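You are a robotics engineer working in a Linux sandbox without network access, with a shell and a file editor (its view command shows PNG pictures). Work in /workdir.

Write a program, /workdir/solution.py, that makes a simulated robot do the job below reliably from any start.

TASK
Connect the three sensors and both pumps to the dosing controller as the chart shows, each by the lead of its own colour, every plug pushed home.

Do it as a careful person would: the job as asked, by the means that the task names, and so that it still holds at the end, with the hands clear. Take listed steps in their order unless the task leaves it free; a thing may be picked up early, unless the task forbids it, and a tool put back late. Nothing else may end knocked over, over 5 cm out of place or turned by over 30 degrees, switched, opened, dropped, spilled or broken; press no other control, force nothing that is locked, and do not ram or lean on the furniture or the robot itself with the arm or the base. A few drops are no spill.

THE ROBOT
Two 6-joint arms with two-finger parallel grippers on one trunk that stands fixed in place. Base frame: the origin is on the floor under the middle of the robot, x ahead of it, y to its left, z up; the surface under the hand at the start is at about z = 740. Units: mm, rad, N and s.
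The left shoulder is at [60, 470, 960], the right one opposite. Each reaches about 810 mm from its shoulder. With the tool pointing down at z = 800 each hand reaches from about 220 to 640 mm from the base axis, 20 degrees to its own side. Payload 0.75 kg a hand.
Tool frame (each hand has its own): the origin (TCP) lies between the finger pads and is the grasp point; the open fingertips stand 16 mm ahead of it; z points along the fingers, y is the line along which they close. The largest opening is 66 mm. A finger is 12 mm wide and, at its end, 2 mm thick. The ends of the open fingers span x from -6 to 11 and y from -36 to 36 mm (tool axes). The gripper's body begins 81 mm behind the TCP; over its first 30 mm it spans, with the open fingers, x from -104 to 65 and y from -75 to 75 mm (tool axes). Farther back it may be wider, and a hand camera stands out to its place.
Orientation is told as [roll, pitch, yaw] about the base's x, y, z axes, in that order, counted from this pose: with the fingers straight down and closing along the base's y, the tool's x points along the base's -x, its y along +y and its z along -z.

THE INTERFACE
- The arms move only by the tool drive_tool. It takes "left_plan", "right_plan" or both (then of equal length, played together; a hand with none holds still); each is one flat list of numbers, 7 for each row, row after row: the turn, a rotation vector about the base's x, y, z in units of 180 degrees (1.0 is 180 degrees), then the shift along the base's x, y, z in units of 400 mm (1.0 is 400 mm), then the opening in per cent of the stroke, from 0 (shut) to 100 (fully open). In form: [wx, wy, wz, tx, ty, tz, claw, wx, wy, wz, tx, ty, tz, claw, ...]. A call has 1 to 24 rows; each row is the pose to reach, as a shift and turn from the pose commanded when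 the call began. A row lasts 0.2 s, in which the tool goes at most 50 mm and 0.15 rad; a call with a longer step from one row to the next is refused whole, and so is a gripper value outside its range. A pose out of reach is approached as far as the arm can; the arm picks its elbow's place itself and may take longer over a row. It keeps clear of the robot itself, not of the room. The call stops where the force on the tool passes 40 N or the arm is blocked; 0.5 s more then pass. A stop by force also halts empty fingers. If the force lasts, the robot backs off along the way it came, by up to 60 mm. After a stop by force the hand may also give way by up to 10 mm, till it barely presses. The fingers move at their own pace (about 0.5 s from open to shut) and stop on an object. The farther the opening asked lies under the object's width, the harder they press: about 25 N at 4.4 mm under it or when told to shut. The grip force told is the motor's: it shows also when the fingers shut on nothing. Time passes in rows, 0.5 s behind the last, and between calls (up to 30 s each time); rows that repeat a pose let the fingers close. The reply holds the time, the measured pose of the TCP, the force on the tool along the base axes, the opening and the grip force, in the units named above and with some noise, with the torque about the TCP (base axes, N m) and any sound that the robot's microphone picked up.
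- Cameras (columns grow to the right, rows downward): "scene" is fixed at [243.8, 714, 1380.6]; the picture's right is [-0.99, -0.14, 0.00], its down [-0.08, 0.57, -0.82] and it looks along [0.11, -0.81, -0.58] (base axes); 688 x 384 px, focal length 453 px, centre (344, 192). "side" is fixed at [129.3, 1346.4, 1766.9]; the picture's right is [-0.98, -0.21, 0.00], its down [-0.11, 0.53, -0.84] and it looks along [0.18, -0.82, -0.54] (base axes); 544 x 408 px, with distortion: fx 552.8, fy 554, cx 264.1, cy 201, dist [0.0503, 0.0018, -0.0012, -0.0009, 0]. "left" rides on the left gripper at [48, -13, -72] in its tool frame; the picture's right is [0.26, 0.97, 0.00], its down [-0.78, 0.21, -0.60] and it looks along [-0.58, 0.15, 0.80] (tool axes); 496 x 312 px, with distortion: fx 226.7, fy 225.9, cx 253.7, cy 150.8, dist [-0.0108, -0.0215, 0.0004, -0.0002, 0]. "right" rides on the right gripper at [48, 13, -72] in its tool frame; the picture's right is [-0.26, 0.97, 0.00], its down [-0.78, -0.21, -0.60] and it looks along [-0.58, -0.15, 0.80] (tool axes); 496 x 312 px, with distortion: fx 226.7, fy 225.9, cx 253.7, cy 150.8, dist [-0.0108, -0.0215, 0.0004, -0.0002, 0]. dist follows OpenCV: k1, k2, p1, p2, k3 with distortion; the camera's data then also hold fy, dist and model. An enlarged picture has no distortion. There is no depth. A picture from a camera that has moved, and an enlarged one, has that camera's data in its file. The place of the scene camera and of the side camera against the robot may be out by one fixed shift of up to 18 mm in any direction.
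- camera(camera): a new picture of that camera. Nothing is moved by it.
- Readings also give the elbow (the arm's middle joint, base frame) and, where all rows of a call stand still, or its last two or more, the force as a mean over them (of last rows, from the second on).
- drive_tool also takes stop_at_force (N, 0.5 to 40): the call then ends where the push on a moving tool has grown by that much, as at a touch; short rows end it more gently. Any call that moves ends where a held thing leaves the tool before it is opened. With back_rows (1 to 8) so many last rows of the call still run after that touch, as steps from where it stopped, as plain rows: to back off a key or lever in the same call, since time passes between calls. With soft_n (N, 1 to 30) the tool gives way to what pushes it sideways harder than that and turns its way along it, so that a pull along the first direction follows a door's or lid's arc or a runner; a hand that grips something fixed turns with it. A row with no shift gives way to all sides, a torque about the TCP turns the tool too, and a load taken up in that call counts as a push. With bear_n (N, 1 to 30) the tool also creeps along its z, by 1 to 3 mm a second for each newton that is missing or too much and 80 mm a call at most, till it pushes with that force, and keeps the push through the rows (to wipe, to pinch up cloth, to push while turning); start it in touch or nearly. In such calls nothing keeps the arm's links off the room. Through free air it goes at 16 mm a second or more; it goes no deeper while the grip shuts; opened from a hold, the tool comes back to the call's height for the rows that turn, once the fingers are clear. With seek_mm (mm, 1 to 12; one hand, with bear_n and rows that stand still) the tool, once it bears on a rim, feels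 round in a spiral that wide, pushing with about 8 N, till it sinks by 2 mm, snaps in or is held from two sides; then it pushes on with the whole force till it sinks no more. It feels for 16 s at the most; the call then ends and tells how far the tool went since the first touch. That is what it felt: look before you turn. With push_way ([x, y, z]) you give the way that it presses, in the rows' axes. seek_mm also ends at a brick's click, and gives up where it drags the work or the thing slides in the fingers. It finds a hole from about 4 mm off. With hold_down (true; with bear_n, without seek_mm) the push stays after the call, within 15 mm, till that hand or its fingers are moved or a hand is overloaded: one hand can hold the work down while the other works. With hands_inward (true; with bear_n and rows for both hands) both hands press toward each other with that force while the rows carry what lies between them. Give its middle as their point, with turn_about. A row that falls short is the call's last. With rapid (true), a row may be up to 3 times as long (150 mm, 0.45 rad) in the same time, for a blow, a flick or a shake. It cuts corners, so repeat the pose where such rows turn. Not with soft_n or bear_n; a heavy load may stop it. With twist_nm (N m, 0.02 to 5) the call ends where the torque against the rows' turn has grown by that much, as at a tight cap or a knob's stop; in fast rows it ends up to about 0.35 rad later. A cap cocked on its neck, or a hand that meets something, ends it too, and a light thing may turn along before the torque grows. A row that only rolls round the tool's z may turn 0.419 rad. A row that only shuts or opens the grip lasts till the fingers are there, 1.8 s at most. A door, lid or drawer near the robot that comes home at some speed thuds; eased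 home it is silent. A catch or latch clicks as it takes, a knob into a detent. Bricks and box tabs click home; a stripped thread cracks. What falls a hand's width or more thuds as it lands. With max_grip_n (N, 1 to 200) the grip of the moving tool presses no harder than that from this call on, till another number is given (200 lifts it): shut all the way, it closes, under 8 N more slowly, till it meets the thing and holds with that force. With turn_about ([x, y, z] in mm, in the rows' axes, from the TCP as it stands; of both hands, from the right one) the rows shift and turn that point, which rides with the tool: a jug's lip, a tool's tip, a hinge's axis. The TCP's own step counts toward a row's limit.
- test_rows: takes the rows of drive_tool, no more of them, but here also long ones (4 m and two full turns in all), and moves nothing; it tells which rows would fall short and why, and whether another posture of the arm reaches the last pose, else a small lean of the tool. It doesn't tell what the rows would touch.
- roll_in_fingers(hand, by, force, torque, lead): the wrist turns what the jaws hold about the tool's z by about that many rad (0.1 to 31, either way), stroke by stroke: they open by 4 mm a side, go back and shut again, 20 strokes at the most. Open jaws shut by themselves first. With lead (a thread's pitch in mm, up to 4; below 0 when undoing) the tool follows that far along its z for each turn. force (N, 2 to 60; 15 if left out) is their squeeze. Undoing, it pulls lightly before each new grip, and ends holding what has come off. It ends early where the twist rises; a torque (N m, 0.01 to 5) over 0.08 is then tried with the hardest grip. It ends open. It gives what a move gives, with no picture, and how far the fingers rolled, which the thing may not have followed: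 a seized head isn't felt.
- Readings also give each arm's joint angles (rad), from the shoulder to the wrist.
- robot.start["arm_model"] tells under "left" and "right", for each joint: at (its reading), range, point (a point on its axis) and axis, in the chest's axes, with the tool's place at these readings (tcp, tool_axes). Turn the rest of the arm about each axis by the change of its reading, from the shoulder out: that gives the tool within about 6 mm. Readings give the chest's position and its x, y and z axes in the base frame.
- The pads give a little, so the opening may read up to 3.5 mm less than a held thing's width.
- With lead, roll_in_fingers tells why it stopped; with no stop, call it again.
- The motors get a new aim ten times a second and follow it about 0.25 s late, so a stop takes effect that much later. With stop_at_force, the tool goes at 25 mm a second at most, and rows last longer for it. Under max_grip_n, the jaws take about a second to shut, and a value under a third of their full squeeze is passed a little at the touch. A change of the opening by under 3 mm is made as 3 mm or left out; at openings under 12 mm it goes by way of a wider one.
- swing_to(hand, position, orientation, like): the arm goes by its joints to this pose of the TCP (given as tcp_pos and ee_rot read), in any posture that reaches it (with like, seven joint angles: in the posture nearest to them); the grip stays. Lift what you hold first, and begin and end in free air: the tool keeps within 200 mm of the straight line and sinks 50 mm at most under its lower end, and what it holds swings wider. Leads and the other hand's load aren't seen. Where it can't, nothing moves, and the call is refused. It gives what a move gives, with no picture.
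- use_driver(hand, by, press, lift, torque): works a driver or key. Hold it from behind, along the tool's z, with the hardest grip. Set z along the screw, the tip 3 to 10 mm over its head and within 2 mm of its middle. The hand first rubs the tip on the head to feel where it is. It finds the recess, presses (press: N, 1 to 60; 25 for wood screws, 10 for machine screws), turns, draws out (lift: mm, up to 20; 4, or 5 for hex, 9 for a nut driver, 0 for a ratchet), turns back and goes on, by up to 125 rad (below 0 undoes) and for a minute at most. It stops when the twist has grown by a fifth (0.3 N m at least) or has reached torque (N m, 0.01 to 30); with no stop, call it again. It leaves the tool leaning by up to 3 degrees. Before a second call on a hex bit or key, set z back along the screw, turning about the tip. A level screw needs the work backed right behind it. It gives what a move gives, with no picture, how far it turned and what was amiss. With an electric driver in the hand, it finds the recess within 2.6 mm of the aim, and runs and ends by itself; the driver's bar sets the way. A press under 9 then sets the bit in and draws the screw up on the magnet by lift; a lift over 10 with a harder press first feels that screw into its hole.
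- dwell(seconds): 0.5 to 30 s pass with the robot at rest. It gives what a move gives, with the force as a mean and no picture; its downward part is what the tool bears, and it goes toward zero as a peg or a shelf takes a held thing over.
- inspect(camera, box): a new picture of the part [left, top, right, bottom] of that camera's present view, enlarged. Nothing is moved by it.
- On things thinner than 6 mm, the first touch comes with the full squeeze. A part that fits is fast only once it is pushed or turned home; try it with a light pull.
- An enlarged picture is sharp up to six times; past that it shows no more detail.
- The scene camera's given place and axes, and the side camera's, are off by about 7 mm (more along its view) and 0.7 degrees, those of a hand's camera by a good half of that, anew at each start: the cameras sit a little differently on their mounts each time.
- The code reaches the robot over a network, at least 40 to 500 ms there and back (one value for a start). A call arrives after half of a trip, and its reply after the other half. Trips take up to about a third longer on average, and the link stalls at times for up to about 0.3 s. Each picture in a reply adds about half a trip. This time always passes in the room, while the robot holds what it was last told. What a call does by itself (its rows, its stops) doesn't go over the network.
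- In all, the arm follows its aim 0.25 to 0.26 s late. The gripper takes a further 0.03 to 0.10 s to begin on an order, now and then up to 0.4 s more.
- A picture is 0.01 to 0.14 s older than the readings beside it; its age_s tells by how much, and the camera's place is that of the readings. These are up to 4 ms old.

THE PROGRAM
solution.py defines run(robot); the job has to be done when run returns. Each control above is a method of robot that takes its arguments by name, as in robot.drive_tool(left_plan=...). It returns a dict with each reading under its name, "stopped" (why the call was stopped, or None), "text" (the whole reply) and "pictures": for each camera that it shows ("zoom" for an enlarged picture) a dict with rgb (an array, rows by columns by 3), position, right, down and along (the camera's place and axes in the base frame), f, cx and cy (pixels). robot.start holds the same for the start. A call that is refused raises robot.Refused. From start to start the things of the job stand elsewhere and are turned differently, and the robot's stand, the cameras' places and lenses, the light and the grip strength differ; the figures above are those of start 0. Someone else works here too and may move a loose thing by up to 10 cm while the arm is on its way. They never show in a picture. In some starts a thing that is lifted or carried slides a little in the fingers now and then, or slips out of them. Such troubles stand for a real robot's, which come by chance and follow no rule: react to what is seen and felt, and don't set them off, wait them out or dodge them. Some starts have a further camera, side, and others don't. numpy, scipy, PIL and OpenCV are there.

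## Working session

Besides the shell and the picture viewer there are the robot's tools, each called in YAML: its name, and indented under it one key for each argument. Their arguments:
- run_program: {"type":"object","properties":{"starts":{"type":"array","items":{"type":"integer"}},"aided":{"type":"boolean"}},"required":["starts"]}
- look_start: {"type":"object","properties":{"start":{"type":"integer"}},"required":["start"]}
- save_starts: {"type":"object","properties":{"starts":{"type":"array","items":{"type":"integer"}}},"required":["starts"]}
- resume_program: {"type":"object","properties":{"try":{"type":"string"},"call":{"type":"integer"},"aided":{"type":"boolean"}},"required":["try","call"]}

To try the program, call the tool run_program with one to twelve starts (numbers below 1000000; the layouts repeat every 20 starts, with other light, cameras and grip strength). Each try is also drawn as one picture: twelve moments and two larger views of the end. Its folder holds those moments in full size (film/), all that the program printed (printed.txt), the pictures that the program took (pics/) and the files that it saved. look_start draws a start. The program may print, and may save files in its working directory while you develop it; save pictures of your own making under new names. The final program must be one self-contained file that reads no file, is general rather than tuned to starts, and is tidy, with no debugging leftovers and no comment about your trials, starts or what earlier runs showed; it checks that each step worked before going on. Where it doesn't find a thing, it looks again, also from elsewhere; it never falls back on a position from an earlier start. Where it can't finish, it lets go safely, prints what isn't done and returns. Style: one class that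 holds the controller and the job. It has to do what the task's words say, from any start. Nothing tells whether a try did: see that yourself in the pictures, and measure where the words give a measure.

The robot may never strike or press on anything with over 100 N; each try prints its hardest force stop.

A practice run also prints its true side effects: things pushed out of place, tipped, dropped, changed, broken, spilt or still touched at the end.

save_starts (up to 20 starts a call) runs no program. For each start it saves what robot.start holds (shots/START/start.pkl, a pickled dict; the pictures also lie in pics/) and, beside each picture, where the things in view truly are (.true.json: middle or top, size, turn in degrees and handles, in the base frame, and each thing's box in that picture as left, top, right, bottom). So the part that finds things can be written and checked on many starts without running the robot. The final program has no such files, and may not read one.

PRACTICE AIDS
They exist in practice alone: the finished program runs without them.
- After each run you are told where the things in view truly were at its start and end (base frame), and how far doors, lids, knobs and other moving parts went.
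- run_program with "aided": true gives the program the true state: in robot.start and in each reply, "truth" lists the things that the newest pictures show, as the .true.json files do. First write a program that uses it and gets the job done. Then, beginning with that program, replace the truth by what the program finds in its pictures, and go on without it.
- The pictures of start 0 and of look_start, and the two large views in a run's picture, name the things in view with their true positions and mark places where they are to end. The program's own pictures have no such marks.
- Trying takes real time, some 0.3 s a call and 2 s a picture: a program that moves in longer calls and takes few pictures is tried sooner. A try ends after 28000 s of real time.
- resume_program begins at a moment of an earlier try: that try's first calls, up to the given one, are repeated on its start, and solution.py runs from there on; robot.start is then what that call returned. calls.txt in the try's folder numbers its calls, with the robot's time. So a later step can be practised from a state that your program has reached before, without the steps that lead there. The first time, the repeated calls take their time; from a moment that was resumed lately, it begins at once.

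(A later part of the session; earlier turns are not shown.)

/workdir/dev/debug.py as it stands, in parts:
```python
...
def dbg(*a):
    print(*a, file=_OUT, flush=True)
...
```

View /workdir/dev/m1.png

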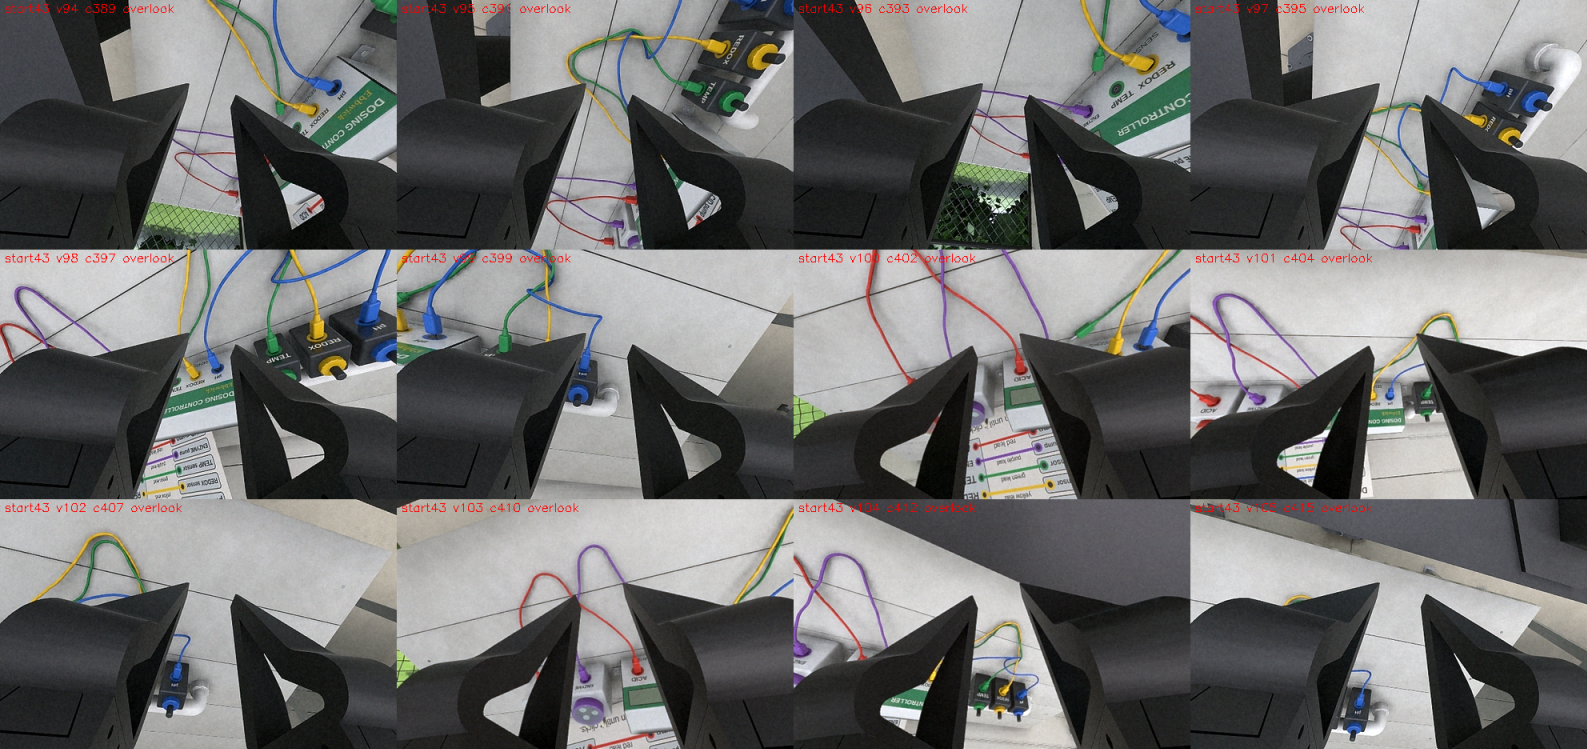

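View /workdir/dev/m.png

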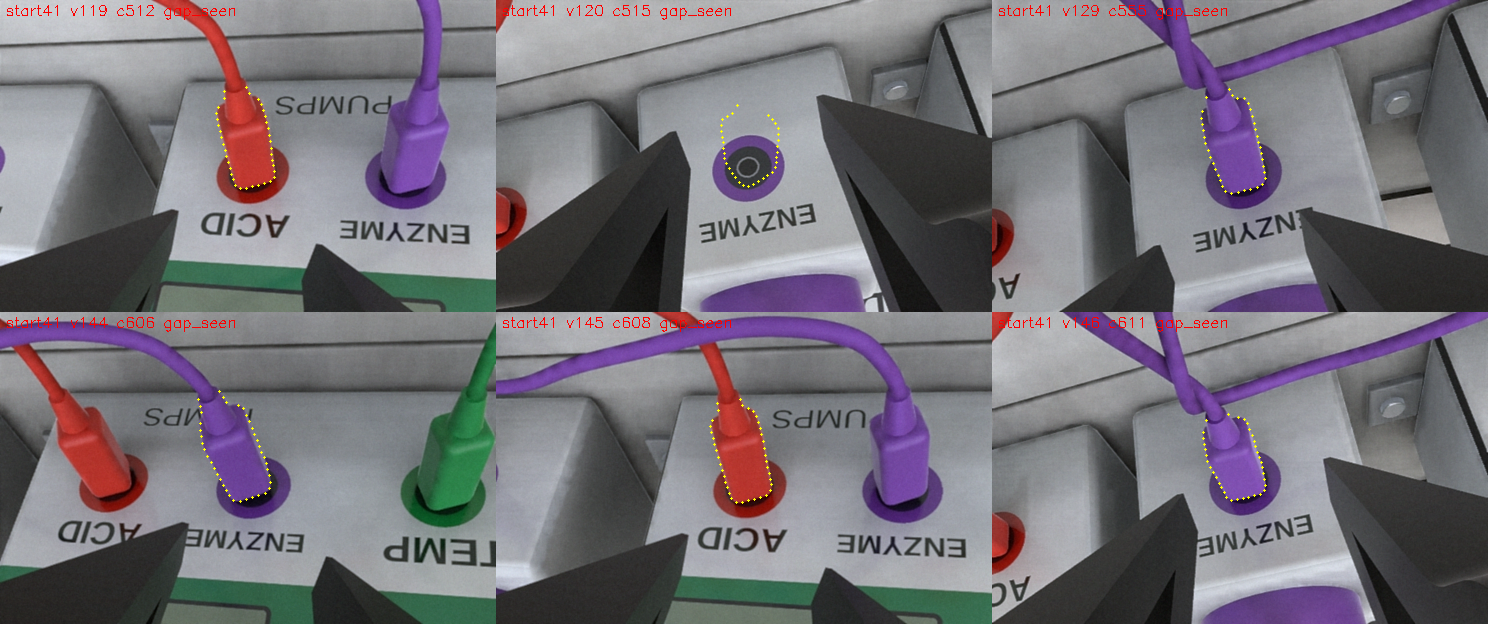

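```bash
cd /workdir; python3 - <<'EOF'
import glob,re,collections
for d in sorted(glob.glob('/workdir/runs/02[78]_*')):
    G=collections.defaultdict(list)
    for l in open(d+'/dbg.txt'):
        m=re.match(r' HOME v\d+ (\w+) (\S+)',l)
        if m: G[m[1]].append(m[2])
    print(d[-8:],'  '.join(k+':'+','.join(v) for k,v in G.items() if any(x not in('None','inf') and float(x)>(0.45 if k[2]=='d' and k[:2] not in('pu','re') else 0.1) for x in v)))
EOF
sed -n "/INSERT.*bld/,/HOME/p" runs/028_start41/dbg.txt | grep -E 'press|!!|PUSH|HOME' | tail -7 | cut -c1-150; sed -n '/PLAN c123/,/PLAN c2/p' runs/028_start49/dbg.txt | grep -E 'push from|press|!!|PUSH|held|SHED|rings' | cut -c1-130 | head -60
```

```text
_start20 
start207 
start216 bld:0.5,0.2
start218 rec:-0.5,0.5  grc:0.9,0.6  yed:0.8,0.8
start234 bld:0.9,-0.2
start238 
start267 rec:-0.6,0.5
start276 yec:-0.1,0.2
_start46 red:-0.5,0.9  rec:-0.7,0.2
_start51 
_start75 
_start94 yec:-0.1,0.2  bld:1.3,0.7,0.7
_start40 pud:0.4,-0.1,-0.1,-0.1
_start41 yed:0.0,0.4,0.7  rec:-0.0,1.4,-0.5,-0.3  bld:-0.2,0.9,0.8  puc:-0.4,-0.5,0.5
_start42 puc:-0.5,0.2,0.2
_start43 yed:0.2,0.6,0.5
_start44 yec:-0.6,0.1,0.3  blc:-0.5,-0.5,0.2
_start45 puc:-0.6,0.4,0.7,0.6  yec:-0.6,-0.2,0.4,0.6
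_start48 yec:-0.6,0.3,0.0
_start49 yec:-0.6,-0.3,0.5
   press c240 f13g want [12.5  0.   0.3] tip [12.1 -0.2 -1.3] F [-31.2, 1.9, 4.4]
  !! c241 t342.1 ['heard: snap']
   press c241 f13g want [13.6  0.   0.3] tip [14.8 -0.3 -1.1] F [-25.2, 2.5, 2.5]
   press c242 f12g want [15.8  0.   0.3] tip [15.8 -0.2 -1. ] F [-28.5, 1.2, 3.9]
   press c243 f15g want [16.8  0.   0.3] tip [16.1 -0.3 -1.4] F [-35.6, 3.1, 7.2]
  PUSH True
 HOME v62 bld -0.2 q0.87 ring 19 [0.1 0.1 0. ] [-3.6  0.2  0.2]
  held v39 q0.86 n1 change [1.  0.2 0.2] [ 0.2  0.5 -0.3]
  rings v40 {} local [0. 0. 0.] [0. 0. 0.] row [533.    3.4   0.2] -0.8
  rings v41 {'yed': 24} local [ 0.3 -0.7 -0.4] [-0.   0.  -0.1] row [533.    3.4   0.2] -0.8
  held v41 q0.76 n8 change [ 1.6  0.6 -1.6] [-0.6 -3.1 -0.2]
  push from [-1.5  0.2  1.1] aim [0.  0.3]
   press c141 f0 want [3.5 0.  0.3] tip [ 2.2  3.3 -0.2] F [-11.9, 5.4, 1.4]
   press c142 f6g want [5.2 0.  0.3] tip [ 4.7 -0.  -1.6] F [-14.8, 4.4, 1.9]
   press c143 f6g want [7.7 0.  0.3] tip [ 6.   0.2 -1.4] F [-17.0, 5.8, 1.2]
   press c144 f6g want [9.  0.  0.3] tip [ 6.6  0.3 -1.4] F [-18.1, 6.4, 1.4]
   press c145 f10g want [9.6 0.  0.3] tip [ 8.7  0.1 -1.8] F [-16.2, 3.5, 2.2]
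   press c146 f17g want [10.2  0.   0.3] tip [10.  0. -2.] F [-15.0, 0.7, 3.2]
   press c147 f17g want [11.5  0.   0.3] tip [10.3  0.  -2. ] F [-22.9, 4.6, 2.3]
   press c148 f21g want [11.8  0.   0.3] tip [10.7 -0.3 -2. ] F [-28.2, 6.3, 1.8]
   press c149 f25g want [12.2  0.   0.3] tip [11.  -0.5 -2.1] F [-26.1, 1.9, 2.9]
   press c150 f29g want [12.5  0.   0.3] tip [12.  -0.6 -2.2] F [-28.3, 3.7, 2.9]
   press c151 f29g want [13.5  0.   0.3] tip [12.3 -0.7 -2.1] F [-30.7, 4.8, 3.5]
   press c152 f33g want [13.8  0.   0.3] tip [12.4 -0.9 -2.3] F [-33.9, 4.1, 2.4]
  PUSH False
 SHED c154
  rings v42 {'yed': 24} local [-0.1 -0.2 -0.1] [-0.  0. -0.] row [533.    3.5   0.3] -0.8
  rings v43 {'yed': 24} local [ 0.2 -0.4 -0.3] [-0.   0.  -0.1] row [533.    3.5   0.3] -0.8
  held v43 q0.70 n1 change [ 0.  -0.1  0. ] [-0.5 -0.8  0.8]
  push from [-2.5  0.5 -1.2] aim [0.  0.3]
   press c164 f0 want [3.5 0.  0.3] tip [ 3.1  0.6 -0.3] F [-11.4, 6.2, 2.1]
   press c165 f6g want [6.1 0.  0.3] tip [ 5.2  0.3 -1.4] F [-11.9, 5.2, 1.2]
   press c166 f6g want [8.2 0.  0.3] tip [ 6.5  0.4 -1.8] F [-18.4, 7.4, 1.0]
   press c167 f6g want [9.5 0.  0.3] tip [ 8.2  0.1 -1.4] F [-19.0, 7.4, 1.2]
   press c168 f6g want [11.2  0.   0.3] tip [ 9.3  0.1 -1.8] F [-20.8, 8.2, 1.1]
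   press c169 f13g want [10.8  0.   0.3] tip [ 9.5  0.1 -1.9] F [-21.6, 5.4, 4.6]
   press c170 f17g want [11.   0.   0.3] tip [ 9.9  0.2 -1.9] F [-22.1, 5.2, 4.4]
   press c171 f21g want [11.4  0.   0.3] tip [10.6 -0.  -2. ] F [-26.4, 5.3, 3.7]
   press c172 f25g want [12.1  0.   0.3] tip [11.5 -0.2 -2.1] F [-26.6, 4.3, 4.3]
  !! c173 t276.4 ['stopped in row 3 (left hand): the force on the tool passed its limit at 40 N (the readings are from after the s
   press c173 f29g want [13.   0.   0.3] tip [12.   0.3 -1.9] F [-0.8, -0.3, 4.4]
  PUSH False
  rings v44 {'yed': 27} local [ 0.4 -0.4 -0.3] [-0.  -0.  -0.1] row [533.    3.5   0.3] -0.8
  held v44 q0.75 n1 change [-0.4  0.   0.5] [ 1.5 -0.2  0.4]
  push from [-2.   0.4  2. ] aim [0.8 1. ]
   press c180 f0 want [3.5 0.8 1. ] tip [ 3.1  0.5 -0.3] F [-11.7, 6.4, 3.1]
   press c181 f6g want [6.1 0.8 1. ] tip [ 6.2  0.3 -1.3] F [-16.8, 7.1, 2.4]
   press c182 f6g want [9.2 0.8 1. ] tip [ 9.5  0.1 -1.4] F [-19.5, 6.6, 3.0]
   press c183 f13g want [11.   0.8  1. ] tip [10.1  0.3 -1.5] F [-13.6, 1.5, 5.0]
   press c184 f17g want [11.6  0.8  1. ] tip [10.6  0.2 -1.7] F [-23.5, 6.0, 5.8]
   press c185 f21g want [12.1  0.8  1. ] tip [11.8 -0.  -1.9] F [-24.9, 5.1, 6.8]
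   press c186 f21g want [13.3  0.8  1. ] tip [12.  -0.  -1.9] F [-31.1, 6.1, 7.5]
  !! c187 t296.4 ['stopped in row 3 (left hand): the force on the tool passed its limit at 40 N (the readings are from after the s
   press c187 f25g want [13.5  0.8  1. ] tip [12.3  0.5 -2. ] F [-1.9, 0.8, 5.2]
  PUSH False
 SHED c189
  rings v45 {'yed': 24} local [-0.  -0.3 -0.2] [-0.  0. -0.] row [533.    3.6   0.4] -0.8
  rings v46 {'yed': 20} local [ 0.6 -0.3 -0.2] [-0. -0. -0.] row [533.    3.6   0.4] -0.8
  held v46 q0.77 n1 change [-0.1 -0.1 -0.1] [ 0.2 -0.3 -0. ]
  push from [-3.1  0.3  0.7] aim [0.  0.3]
   press c199 f0 want [3.5 0.  0.3] tip [ 3.5  1.  -0.7] F [-8.1, 2.0, 2.9]
   press c200 f6g want [6.5 0.  0.3] tip [ 6.1  0.3 -1.3] F [-17.1, 5.4, 1.1]
   press c201 f6g want [9.1 0.  0.3] tip [ 9.   0.6 -1.4] F [-18.9, 6.3, 0.6]
   press c202 f13g want [10.5  0.   0.3] tip [10.5  0.4 -1.8] F [-26.6, 8.7, 2.5]
   press c203 f13g want [12.   0.   0.3] tip [10.7  0.4 -1.8] F [-19.7, 3.8, 3.6]
   press c204 f17g want [12.2  0.   0.3] tip [11.   0.3 -1.9] F [-27.0, 6.6, 4.0]
   press c205 f21g want [12.5  0.   0.3] tip [11.4  0.3 -1.8] F [-29.8, 8.6, 2.3]
```

```bash
cd /workdir && wc -l src/*.py dev/debug.py dev/faults.py && cat dev/build.sh && cat src/a_head.py
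```

```text
  553 src/a_head.py
  309 src/b_core.py
  725 src/c_job.py
  106 dev/debug.py
   24 dev/faults.py
 1717 total
#!/bin/bash
cd /workdir; cat src/a_head.py > solution.py; printf '\n\n' >> solution.py; cat src/b_core.py src/c_job.py >> solution.py
if [ "$1" != final ]; then cat dev/debug.py >> solution.py; fi
if [ -n "$2" ]; then echo "RESUME = ('$1', $2)" >> solution.py; fi
python3 -m py_compile solution.py
"""Connects the three sensors and both pumps to the dosing controller.

The hand cameras are the only eyes.  The row of coloured socket rings serves to find the
devices and to calibrate each arm; plugs are found, on the table and between the fingers, by
fitting their outline.  Poses are 4 x 4 matrices in the base frame; units are mm, rad and N.
"""
import itertools
from collections import Counter
from types import SimpleNamespace as Record

import cv2
import numpy as np

DEG = np.pi / 180
X, Y, Z = np.eye(3)
TABLE = 740.0

# The leads, by the chart: hue, the device that each one serves, and the length of its pins.
HUE = {"blue": 222, "yellow": 46, "green": 139, "purple": 269, "red": 3}
DEVICE = {"blue": "pH sensor", "yellow": "REDOX sensor", "green": "TEMP sensor",
          "purple": "ENZYME pump", "red": "ACID pump"}
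PIN = {"blue": 14.0, "yellow": 14.0, "green": 14.0, "purple": 10.0, "red": 10.0}

# The sockets in the frame of their row (x into the devices, y to the left along the row).
SOCKETS = {("blue", "device"): 315.0, ("yellow", "device"): 252.0, ("green", "device"): 189.0,
           ("blue", "controller"): 90.0, ("yellow", "controller"): 45.0,
           ("green", "controller"): 0.0, ("purple", "controller"): -60.0,
           ("red", "controller"): -110.0, ("purple", "device"): -220.0, ("red", "device"): -315.0}
SOCKET_HEIGHT = 45.0
DEVICE_TOP, ROW_HALF_LENGTH = 80.0, 375.0
CHART_BEHIND, CHART_TOP = 100.0, 230.0
RING_RADIUS, RING_OUTER = 10.2, 12.3

# A plug in its own frame (x toward the pin, origin in the middle of its square body).
HALF_LENGTH, HALF_WIDTH, ROUNDING, BOOT = 14.0, 6.97, 2.95, 10.2
CORD_LENGTH = 460.0
GAP_ALLOWED = 0.9
NARROWEST_GRIP, WIDEST_GRIP = 11.0, 19.2

# The hand in the tool frame.
FINGERS_DOWN = np.diag([-1.0, 1.0, -1.0, 1.0])
STROKE = 66.0
TIP_CORNER = (8.6, 15.5)
WRIST, FULL_STRETCH = 200.0, 603.0
JOINTS, JOINT_MARGIN = [0, 1, 3, 4, 5, 6], 0.12
SIDE = {"left": 1, "right": -1}

# The robot's stand and the feet of its arms, and the distance that the robot keeps from them.
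STAND_FRONT, STAND_TOP, KEEP_OFF = 170.0, 820.0, 9.0
FOOT, FOOT_RADIUS, FOOT_TOP = (60.0, 470.0), 100.0, 884.0


# ---------------------------------------------------------------- geometry

def rotation(vector):
    return cv2.Rodrigues(np.asarray(vector, float).reshape(3, 1))[0]


def rotation_vector(matrix):
    skew = np.array([matrix[2, 1] - matrix[1, 2], matrix[0, 2] - matrix[2, 0],
                     matrix[1, 0] - matrix[0, 1]]) / 2
    sine = np.linalg.norm(skew)
    return skew * np.arctan2(sine, (np.trace(matrix) - 1) / 2) / max(sine, 1e-12)


def pose(position=(0, 0, 0), roll=0.0, pitch=0.0, yaw=0.0):
    result = np.eye(4)
    result[:3, :3] = rotation(Z * yaw) @ rotation(Y * pitch) @ rotation(X * roll)
    result[:3, 3] = position
    return result


def inverse(frame):
    return np.linalg.inv(frame)


def carried(frame, points):
    return np.asarray(points, float) @ frame[:3, :3].T + frame[:3, 3]


def nudged(frame, change):
    """The frame shifted, and turned about its own origin, by six numbers in the outer axes."""
    result = frame.copy()
    result[:3, 3] += change[:3]
    result[:3, :3] = rotation(change[3:]) @ frame[:3, :3]
    return result


def change_between(start, end):
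    return np.r_[end[:3, 3] - start[:3, 3], rotation_vector(end[:3, :3] @ start[:3, :3].T)]


def raised(frame, height):
    return pose(Z * height) @ frame


def heading(frame):
    return np.arctan2(frame[1, 0], frame[0, 0])


def wrapped(angle):
    return (angle + np.pi) % (2 * np.pi) - np.pi


def angle_about(axis, start, end):
    return np.arctan2(np.linalg.det([axis, start, end]), start @ end - (axis @ start) * (axis @ end))


def grid(xs, ys, zs):
    return np.array(list(itertools.product(xs, ys, zs)), float)


def cheapest(choices):
    return min(choices, key=lambda choice: choice[0])


def forward(arm, joints):
    """The tool's pose at these joint angles."""
    chain = np.eye(4)
    for axis, point, turn in zip(arm.axes, arm.points, joints - arm.at):
        link = np.eye(4)
        link[:3, :3] = rotation(axis * turn)
        link[:3, 3] = point - link[:3, :3] @ point
        chain = chain @ link
    return chain @ arm.home


def backward(arm, tool):
    """The joint angles for a pose, in the arm's starting posture; None if out of reach."""
    axes, (_, shoulder, elbow, _, wrist, _) = arm.axes, arm.points
    moved = tool @ inverse(arm.home)
    upper, fore, goal = elbow - shoulder, wrist - elbow, carried(moved, wrist) - shoulder
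    cosine = (goal @ goal - upper @ upper - fore @ fore) / (2 * np.sqrt((upper @ upper) * (fore @ fore)))
    if abs(cosine) > 1:
        return None
    turns = np.zeros(6)
    turns[0] = angle_about(axes[0], wrist - shoulder, goal)
    bend = angle_about(axes[2], upper, fore)
    turns[2] = np.sign(bend) * np.arccos(cosine) - bend
    swing, fold = rotation(axes[0] * turns[0]), rotation(axes[2] * turns[2])
    turns[1] = angle_about(axes[1], upper + fold @ fore, swing.T @ goal)
    rest = (swing @ rotation(axes[1] * turns[1]) @ fold).T @ moved[:3, :3]
    aim = rest @ axes[5]
    bend = angle_about(axes[4], axes[3], axes[5])
    turns[4] = np.sign(bend) * np.arccos(np.clip(aim @ axes[3], -1, 1)) - bend
    nod = rotation(axes[4] * turns[4])
    turns[3] = angle_about(axes[3], nod @ axes[5], aim)
    turns[5] = angle_about(axes[5], axes[4], (rotation(axes[3] * turns[3]) @ nod).T @ rest @ axes[4])
    return wrapped(arm.at + turns)


def hand(position=(0, 0, 0), lean=0.0, tilt=0.0, yaw=0.0):
    """A tool pose with the fingers down, tilted forward, leant sideways and turned (degrees)."""
    return pose(position, roll=lean * DEG, yaw=yaw * DEG) @ pose(pitch=-tilt * DEG) @ FINGERS_DOWN


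def grip_on_plug(lean, tilt, shift):
    """The tool's pose in a lying plug's frame, with the fingertips just over the table."""
    sine, cosine = np.sin(tilt * DEG), np.cos(tilt * DEG)
    height = 16 * cosine + max(8.6 * sine, -4 * sine) + (11 * abs(np.sin(lean * DEG)) - 6) / np.cos(lean * DEG)
    return pose(roll=lean * DEG) @ hand((shift - 2.5 + 2.5 * cosine - 10 * sine, 0, height), tilt=tilt)


def askew(width):
    """By how much a plug's body is rolled out of square with fingers that are this far apart."""
    return np.interp(width, (13.2, 15.2, 15.9), (0, 24, 45)) * DEG


def squeezed(plug, width):
    """How a plug sits, in the tool frame, once the fingers have closed on it to this width."""
    axis = plug[:3, 0] * [1, 0, 1] / np.hypot(plug[0, 0], plug[2, 0])
    held = pose(plug[:3, 3] * [1, 0, 1])
    held[:3, :3] = np.c_[axis, Y, np.cross(axis, Y)]
    return held @ pose(roll=-np.copysign(askew(width), plug[1, 2]))


def hand_points(opening):
    """Points on the surface of the hand, each with the distance that it has to keep from things."""
    fingers = [(x, side * (opening / 2 + np.interp(z, (-81, -45, 15), (34, 26, 2))), z, np.interp(z, (-45, 0), (3, 0)))
               for z in range(15, -76, -9) for side in (1, -1)
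               for x in (-5 - 0.22 * (15 - z), 9 + 0.19 * (15 - z))]
    body = np.vstack([grid((-28, 0, 28), np.linspace(-70, 70, 11), (-81, -105)),
                      grid(np.linspace(-104, -48, 5), (-25, 0, 25), (-97, -130)),
                      grid((40, 63), (-15, 15), (-73, -95)),
                      grid((-40, 40), (-40, 40), (-130, -165, -200))])
    return np.vstack([fingers, np.c_[body, np.full(len(body), 5.0)]])


def stand_gap(points):
    """How far points lie from the robot's stand and the feet of its arms."""
    x, y, z = points.T
    return np.minimum(np.maximum(x - STAND_FRONT, z - STAND_TOP),
                      np.maximum(np.hypot(x - FOOT[0], np.abs(y) - FOOT[1]) - FOOT_RADIUS, z - FOOT_TOP))


def jacobian(function, values, step=1e-5):
    """How the pose that the function gives changes with each of the values."""
    here = function(values)
    return np.array([change_between(here, function(values + d)) / step
                     for d in np.eye(len(values)) * step]).T


# ---------------------------------------------------------------- pictures

def white_of(rgb):
    """What a camera makes of white: the level of the bright pixels, in the hue of those not burnt out."""
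    pixels = rgb.reshape(-1, 3)[::7] + 0.5
    level = np.percentile(pixels.mean(1), 78)
    pixels = pixels[pixels.max(1) < 250]
    pixels = pixels[pixels.mean(1) > 0.55 * level]
    return level * np.median(pixels / pixels.mean(1, keepdims=True), axis=0)


def tint(image, colour):
    """How much of the colour each white-balanced pixel has, and whether it is of that hue."""
    a = image[..., 0] - (image[..., 1] + image[..., 2]) / 2
    b = 0.866 * (image[..., 1] - image[..., 2])
    cosine, sine = np.cos(HUE[colour] * DEG), np.sin(HUE[colour] * DEG)
    amount = a * cosine + b * sine
    return amount, (np.abs(b * cosine - a * sine) < 0.36 * amount) & (amount > 0.05)


def coloured(image, colour, saturation=0.27):
    amount, of_hue = tint(image, colour)
    return of_hue & (amount > saturation * image.max(-1))


def project(view, points):
    local = (np.asarray(points, float) - view.camera[:3, 3]) @ view.camera[:3, :3]
    return view.centre + view.f * local[..., :2] / np.maximum(local[..., 2:], 1.0)


def rays(view, pixels):
    """Directions through the pixels, scaled to unit depth."""
    flat = (np.asarray(pixels, float) - view.centre) / view.f
    return flat @ view.camera[:3, :2].T + view.camera[:3, 2]


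def scale_at(view, point):
    """Pixels to a millimetre."""
    return view.f / max((point - view.camera[:3, 3]) @ view.camera[:3, 2], 1.0)


def in_picture(view, pixels, margin=2):
    size = np.array(view.image.shape[1::-1])
    return np.all((pixels >= margin) & (pixels < size - 1 - margin), axis=-1)


def sampled(image, pixels):
    pixels = np.clip(pixels, -1e4, 1e4).astype(np.float32)
    return cv2.remap(image, pixels[..., 0], pixels[..., 1], cv2.INTER_LINEAR,
                     borderMode=cv2.BORDER_REPLICATE)


def edge_slopes(view, points, normals, pivot):
    """How far points move along their picture normals as they are shifted or turned about a pivot."""
    offsets = points - view.camera[:3, 3]
    depth = (offsets @ view.camera[:3, 2])[:, None]
    across = normals @ view.camera[:3, :2].T
    slope = view.f / depth * (across - (across * offsets).sum(1, keepdims=True) / depth * view.camera[:3, 2])
    return np.c_[slope, np.cross(points - pivot, slope)]


def robust_step(slopes, errors, information, drift, tolerance, noise):
    """The change that best explains the errors, given a prior; far outliers count for little."""
    step = np.zeros(len(drift))
    for width in np.array([4, 2, 1, 1]) * tolerance:
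        weights = 1 / (1 + ((errors - slopes @ step) / width) ** 2) ** 2 / noise ** 2
        total = slopes.T @ (slopes * weights[:, None]) + information
        step = np.linalg.solve(total, slopes.T @ (weights * errors) - information @ drift)
    return step, total


def whole_rings(view):
    """Coloured rings with a dark middle, as (colour, pixel, place judged from the size)."""
    found = []
    for colour in HUE:
        mask = coloured(view.image, colour, 0.25).astype(np.uint8)
        contours, tree = cv2.findContours(mask, cv2.RETR_CCOMP, cv2.CHAIN_APPROX_NONE)
        for index, hole in enumerate(contours):
            if tree[0, index, 3] < 0 or len(hole) < 10:
                continue
            rim = contours[tree[0, index, 3]]
            area = cv2.contourArea(rim)
            pixel, diameters, _ = cv2.fitEllipse(rim)
            if (min(diameters) < 7 or not 0.15 < cv2.contourArea(hole) / area < 0.8
                    or abs(np.pi * diameters[0] * diameters[1] / 4 / area - 1) > 0.06
                    or sampled(view.image, np.array([[pixel]])).mean() > 0.6):
                continue
            depth = 2 * RING_OUTER * view.f / max(diameters)
            found.append((colour, np.array(pixel), view.camera[:3, 3] + rays(view, pixel) * depth))
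    return found


def ring_arcs(view, colour, socket, reach):
    """Where the middle of a ring's band is seen: (points of the ring, picture normals, pixels)."""
    angles = np.linspace(0, 2 * np.pi, 48, endpoint=False)
    spokes = np.c_[0 * angles, np.cos(angles), np.sin(angles)]
    step = 0.125
    radii = RING_RADIUS + np.arange(-reach - 3, reach + 3, step)
    pixels = project(view, carried(socket, spokes[:, None] * radii[None, :, None]))
    profiles = sampled(view.image, pixels)
    amounts, good = tint(profiles, colour)[0], coloured(profiles, colour, 0.2)
    near = np.abs(radii - RING_RADIUS) < reach
    hits = []
    for spoke, amount, usable in zip(spokes, amounts, good & near & in_picture(view, pixels).all(1)[:, None]):
        if not usable.any():
            continue
        peak = np.argmax(amount * usable)
        low = np.nonzero(amount < amount[peak] / 2)[0]
        if not (low < peak).any() or not (low > peak).any():
            continue
        first, last = low[low < peak][-1], low[low > peak][0]
        inner = radii[first] + step * (amount[peak] / 2 - amount[first]) / (amount[first + 1] - amount[first])
        outer = radii[last] - step * (amount[peak] / 2 - amount[last]) / (amount[last - 1] - amount[last])
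        if 2.6 < outer - inner < 4.4 + 2.5 / scale_at(view, socket[:3, 3]):
            hits.append(np.r_[spoke, (inner + outer) / 2])
    if len(hits) < 6:
        return np.zeros((0, 3)), np.zeros((0, 2)), np.zeros((0, 2))
    spokes, radii = np.array(hits)[:, :3], np.array(hits)[:, 3:]
    points = carried(socket, spokes * RING_RADIUS)
    along = project(view, carried(socket, spokes * RING_RADIUS + 0.1 * np.cross(X, spokes))) - project(view, points)
    normals = along[:, ::-1] * [1, -1] / np.linalg.norm(along, axis=1, keepdims=True)
    return points, normals, project(view, carried(socket, spokes * radii))


def plug_parts():
    """Surface points of a plug's convex parts: body, boot and the start of the cord."""
    a, b = np.meshgrid(*[np.linspace(0, np.pi / 2, 6)] * 2)
    corner = np.stack([np.cos(a) * np.cos(b), np.sin(a) * np.cos(b), np.sin(b)], -1).reshape(-1, 3)
    corner = (corner - 1) * ROUNDING + [HALF_LENGTH, HALF_WIDTH, HALF_WIDTH]
    angles = np.linspace(0, 2 * np.pi, 24, endpoint=False)

    def circle(behind, radius):
        return np.c_[0 * angles - HALF_LENGTH - behind, radius * np.cos(angles), radius * np.sin(angles)]

    return [np.vstack([corner * signs for signs in grid(*[(1, -1)] * 3)]),
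            np.vstack([circle(0, 4.45), circle(BOOT, 2.9)]),
            np.vstack([circle(BOOT, 2.0), circle(BOOT + 8, 2.4)])]


PLUG_PARTS = plug_parts()


def plug_outline(view, plug, count=70):
    """Points on the outline of a plug's body and boot, and their outward picture normals."""
    pixels = [project(view, carried(plug, part)).astype(np.float32) for part in PLUG_PARTS]
    hulls = [cv2.convexHull(p, returnPoints=False)[:, 0] for p in pixels]
    polygons = [p[hull] for p, hull in zip(pixels, hulls)]
    step = max(cv2.arcLength(polygons[0], True) / count, 0.05)
    points, normals = [], []
    for part in (0, 1):
        corners = PLUG_PARTS[part][hulls[part]]
        sides = np.roll(polygons[part], -1, 0) - polygons[part]
        lengths = np.linalg.norm(sides, axis=1) + 1e-9
        ends = np.cumsum(lengths)
        marks = np.arange(step / 2, ends[-1], step)
        side = np.searchsorted(ends, marks)
        share = (1 - (ends[side] - marks) / lengths[side])[:, None]
        free = np.array([all(cv2.pointPolygonTest(polygons[other], (float(u), float(v)), True) < -step / 2
                             for other in range(3) if other != part)
                         for u, v in polygons[part][side] + sides[side] * share], bool)
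        points.append((corners[side] * (1 - share) + np.roll(corners, -1, 0)[side] * share)[free])
        normals.append((sides[side, ::-1] * [1, -1] / lengths[side, None])[free])
    return carried(plug, np.vstack(points)), np.vstack(normals)


def colour_edges(view, colour, pixels, normals, reach):
    """How far along each normal the colour ends, and whether such an edge is there."""
    half = 5
    offsets = np.arange(-2 * reach - half - 2, 2 * reach + half + 3) / 2
    profiles = sampled(view.image, pixels[:, None] + normals[:, None] * offsets[None, :, None])
    inside = coloured(profiles, colour)
    ends = (inside[:, :-1] & ~inside[:, 1:])[:, half:-half]
    end = np.where(ends, np.abs(offsets[half:-half - 1]), 1e9).argmin(1)
    rows = np.arange(len(pixels))
    window = profiles[rows[:, None], end[:, None] + np.arange(2 * half + 2)]
    contrast = window[:, 0] - window[:, -1]
    axis = contrast - 0.75 * contrast.mean(1, keepdims=True)
    shares = ((window - window[:, -1:]) * axis[:, None]).sum(2) / np.maximum((contrast * axis).sum(1), 1e-6)[:, None]
    found = offsets[end] + (np.clip(shares, 0, 1).sum(1) - 0.5) / 2
    valid = (ends[rows, end] & inside[rows, end] & ~inside[rows, end + 2 * half + 1]
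             & in_picture(view, pixels + normals * found[:, None]))
    return found, valid


def sharp_edges(view, colour, pixels, normals, reach):
    """How far along each normal the sharpest edge lies, and whether it has the colour inside it."""
    offsets = np.arange(-2 * reach - 3, 2 * reach + 4) / 2
    lines = pixels[:, None] + normals[:, None] * offsets[None, :, None]
    along = (normals[:, ::-1] * [1, -1])[:, None]
    profiles = np.mean([sampled(view.image, lines + along * shift) for shift in (-1, 0, 1)], axis=0)
    levels = np.sqrt(profiles)
    change = np.linalg.norm(levels[:, 4:] - levels[:, :-4], axis=2)
    peak = np.argmax(change[:, 1:-1] * np.exp(-0.5 * (offsets[3:-3] / reach) ** 2), axis=1) + 1
    rows = np.arange(len(pixels))
    before, top, after = (change[rows, peak + shift] for shift in (-1, 0, 1))
    found = offsets[peak + 2] + np.clip((after - before) / np.maximum(4 * top - 2 * (before + after), 1e-6), -1, 1) / 2
    edges = pixels + normals * found[:, None]
    inside = coloured(sampled(view.image, (edges - 4 * normals)[None])[0], colour)
    return found, inside & (top > 0.06) & in_picture(view, edges)


def fit_plug(view, colour, guess, spread, fine_edges=sharp_edges):
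    """A plug's pose from its outline, and the share of the outline that agrees with it.

    The spread tells how far it may be from the guess, along and about its own axes.
    """
    axes = np.kron(np.eye(2), guess[:3, :3])
    information = axes @ np.diag(np.array(spread, float) ** -2) @ axes.T
    plug = guess
    for reach in (5, 3, 2, 1.2, 0.8, 0.6, 0.4):
        scale = scale_at(view, plug[:3, 3])
        if not 0.2 < scale < 25:
            return guess, 0.0
        points, normals = plug_outline(view, plug)
        edges = fine_edges if reach < 1.5 and scale > 3 else colour_edges
        errors, valid = edges(view, colour, project(view, points), normals, max(2, int(reach * scale + 1)))
        slopes = edge_slopes(view, points, normals, plug[:3, 3])
        tolerance = max(0.5, reach * scale / 4)
        step, _ = robust_step(slopes[valid], errors[valid], information, change_between(guess, plug),
                              tolerance, 2 * tolerance)
        plug = nudged(plug, step)
    return plug, np.mean(valid & (np.abs(errors - slopes @ step) < max(0.8, 0.2 * scale)))


def outline_match(view, mask, plug, shifts, band=1.8):
    """For each shift of a plug, the share of its outline with colour inside and none outside."""
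    points, normals = plug_outline(view, plug, 30)
    pixels = project(view, points[None] + shifts[:, None])
    normals = normals * band * scale_at(view, plug[:3, 3])
    return np.mean(sampled(mask, pixels - normals) * (1 - sampled(mask, pixels + normals)), axis=1)


def right_way_round(view, mask, plug):
    """From 1, where there is colour behind a plug's body and none before it, to -1 for the reverse."""
    boot, pin = (project(view, carried(plug, np.outer(way * np.arange(19, 30), X))) for way in (-1, 1))
    return np.mean(sampled(mask, boot[None])) - np.mean(sampled(mask, pin[None]))


def plug_near(view, colour, mask, place):
    """The plug that best fits the colour round a place on the table: (score, pose, quality)."""
    def fitted(guess, slack):
        plug, quality = fit_plug(view, colour, guess, (8, 8, 3, slack, slack, 0.3), colour_edges)
        return quality + 0.15 * right_way_round(view, mask, plug) - slack / 2, plug, quality

    guesses = []
    for yaw in np.arange(24) * 15 * DEG:
        shifts = grid((-6, -3, 0, 3, 6), (-2, 0, 2), (0,)) @ rotation(Z * yaw).T
        match = outline_match(view, mask, pose(place, yaw=yaw), shifts)
        guesses.append((match.max(), yaw, place + shifts[match.argmax()]))
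    guesses.sort(key=lambda guess: -guess[0])
    opposite = next(g for g in guesses if abs(wrapped(g[1] - guesses[0][1])) > 100 * DEG)
    fits = [fitted(pose(at, yaw=yaw), 0.08) for match, yaw, at in (guesses[0], opposite) if match > 0.35]
    if fits and max(fit[2] for fit in fits) < 0.8 and scale_at(view, place) > 1.2:
        for _, flat, _ in list(fits):
            sight = (view.camera[:3, 3] - flat[:3, 3]) / (view.camera[2, 3] - flat[2, 3])
            fits += [fitted(pose(flat[:3, 3] + sight * (place[2] + 14 * pitch - flat[2, 3]), roll, pitch, heading(flat)), 0.25)
                     for roll in (0.35, -0.35) for pitch in (0, 0.45)]
    return max(fits, key=lambda fit: fit[0], default=(0, None, 0))


def lying_plugs(view, colour, wanted):
    """The plugs of a colour that lie on the table at places that `wanted` accepts."""
    mask = coloured(view.image, colour, 0.3)
    thickness = cv2.distanceTransform(mask.astype(np.uint8), cv2.DIST_L2, 5)
    rows, columns = np.nonzero((thickness >= cv2.dilate(thickness, np.ones((5, 5)))) & (thickness > 2))
    directions = rays(view, np.c_[columns, rows])
    depths = (TABLE + 7 - view.camera[2, 3]) / np.minimum(directions[:, 2], -0.05)
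    places = view.camera[:3, 3] + directions * depths[:, None]
    radii = (thickness[rows, columns] - 0.5) * depths / view.f
    mask, tried, found = mask.astype(np.float32), [], []
    for index in np.argsort(-radii):
        place = places[index]
        if (4.3 < radii[index] < 15 and directions[index, 2] < -0.25 and wanted(place)
                and all(np.linalg.norm(place - other) > 14 for other in tried)):
            tried.append(place)
    for _, plug, quality in sorted((plug_near(view, colour, mask, place) for place in tried), key=lambda fit: -fit[0]):
        if quality > 0.45 and all(np.linalg.norm(plug[:3, 3] - other.pose[:3, 3]) > 12 for other in found):
            found.append(Record(colour=colour, pose=plug, quality=quality))
    return found


def cord_behind(view, plug):
    """Bare places along the cord of a lying plug, as (length of cord, pose), as far as it can be followed."""
    mask = coloured(view.image, plug.colour).astype(np.float32)
    place = np.r_[carried(plug.pose, -X * (HALF_LENGTH + BOOT))[:2], TABLE + 3]
    course, turns, trail, hidden = heading(plug.pose), np.arange(-45, 46, 5) * DEG, [], 0
    for length in range(32, 352, 8):
        ways = -np.c_[np.cos(course + turns), np.sin(course + turns), 0 * turns]
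        pixels = project(view, place + ways[:, None] * np.arange(2, 17, 2)[:, None])
        cover = (sampled(mask, pixels) * in_picture(view, pixels)).mean(1)
        best = np.argmax(cover - 0.1 * np.abs(turns))
        hidden = hidden + 1 if cover[best] < 0.35 else 0
        if hidden > 5:
            break
        course, place = course + turns[best], place + 8 * ways[best]
        if cover[best] > 0.6 and length % 16:
            trail.append((length, pose(place, yaw=course)))
    return trail


def cords_in(view):
    """A mask of all that has the colour of a lead."""
    return np.any([coloured(view.image, colour, 0.35) for colour in HUE], axis=0).astype(np.float32)


def note_room(view, cords, plug):
    """Notes whether another lead covers a lying plug, and where the fingers fit best beside it."""
    def pixels(points):
        return project(view, carried(plug.pose, points))

    top = sampled(view.image, pixels(grid(range(-12, 12), (-2, 0, 2), (HALF_WIDTH,)))[None])
    plug.covered = tint(top, plug.colour)[1].mean() < 0.88
    own = np.zeros(cords.shape, np.uint8)
    for part in PLUG_PARTS:
        cv2.fillConvexPoly(own, cv2.convexHull(pixels(part).round().astype(np.int32)), 1)
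    own = cv2.dilate(own, np.ones((3, 3)), iterations=int(1 + 0.5 * scale_at(view, plug.pose[:3, 3])))
    sides = np.arange(7.5, 24, 1.5)
    points = grid(np.arange(-18, 19, 1.5), np.r_[-sides, sides], (-4,))
    taken = sampled(cords * (1 - own), pixels(points)[None])[0]
    choices = []
    for shift, opening in itertools.product((0, -3, -6, 3), (28, 24, 21)):
        swept = (np.clip((9 - np.abs(points[:, 0] - shift)) / 3, 0, 1)
                 * np.clip((opening / 2 + 6 - np.abs(points[:, 1])) / 3, 0, 1))
        choices.append((taken @ swept / 25 + abs(shift) / 30 + (28 - opening) / 50, shift, opening))
    plug.crowding, plug.shift, plug.opening = min(choices)


def other_lead_caught(view, colour, held, width):
    """Whether the cord of another lead runs between the fingers, over the plug that they hold."""
    points = carried(squeezed(held, 0), grid(range(-10, 13), np.linspace(-width / 2, width / 2, 9), (0,)))
    between = sampled(view.image, project(view, carried(view.tool, points - 5 * Z))[None])
    return np.any([coloured(between, other, 0.35) for other in HUE if other != colour], axis=0).mean() > 0.08


def fingertip_rays(views):
    """Directions, in the camera's axes, to the corners of both fingertips, which stay dark in all views."""
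    dark = np.all([(v.image.max(2) < 0.55) & (np.ptp(v.image, axis=2) < 0.13) for v in views], axis=0)
    dark = cv2.morphologyEx(dark.astype(np.uint8), cv2.MORPH_OPEN,
                            cv2.getStructuringElement(cv2.MORPH_ELLIPSE, (5, 5)))
    labels = cv2.connectedComponents(dark)[1]
    view, corners = views[0], []
    for side, border in ((-1, labels[:, :5]), (1, labels[:, -5:])):
        if not border.any():
            return None
        rows, columns = np.nonzero(labels == np.bincount(border[border > 0]).argmax())
        x, y, z = (rays(view, np.c_[columns, rows]) @ view.tool[:3, :3]).T
        best = np.argmax(np.arctan2(x, z) - 0.5 * side * y / np.hypot(x, z))
        corners.append(np.array([x[best], y[best], z[best]]))
    return corners
```

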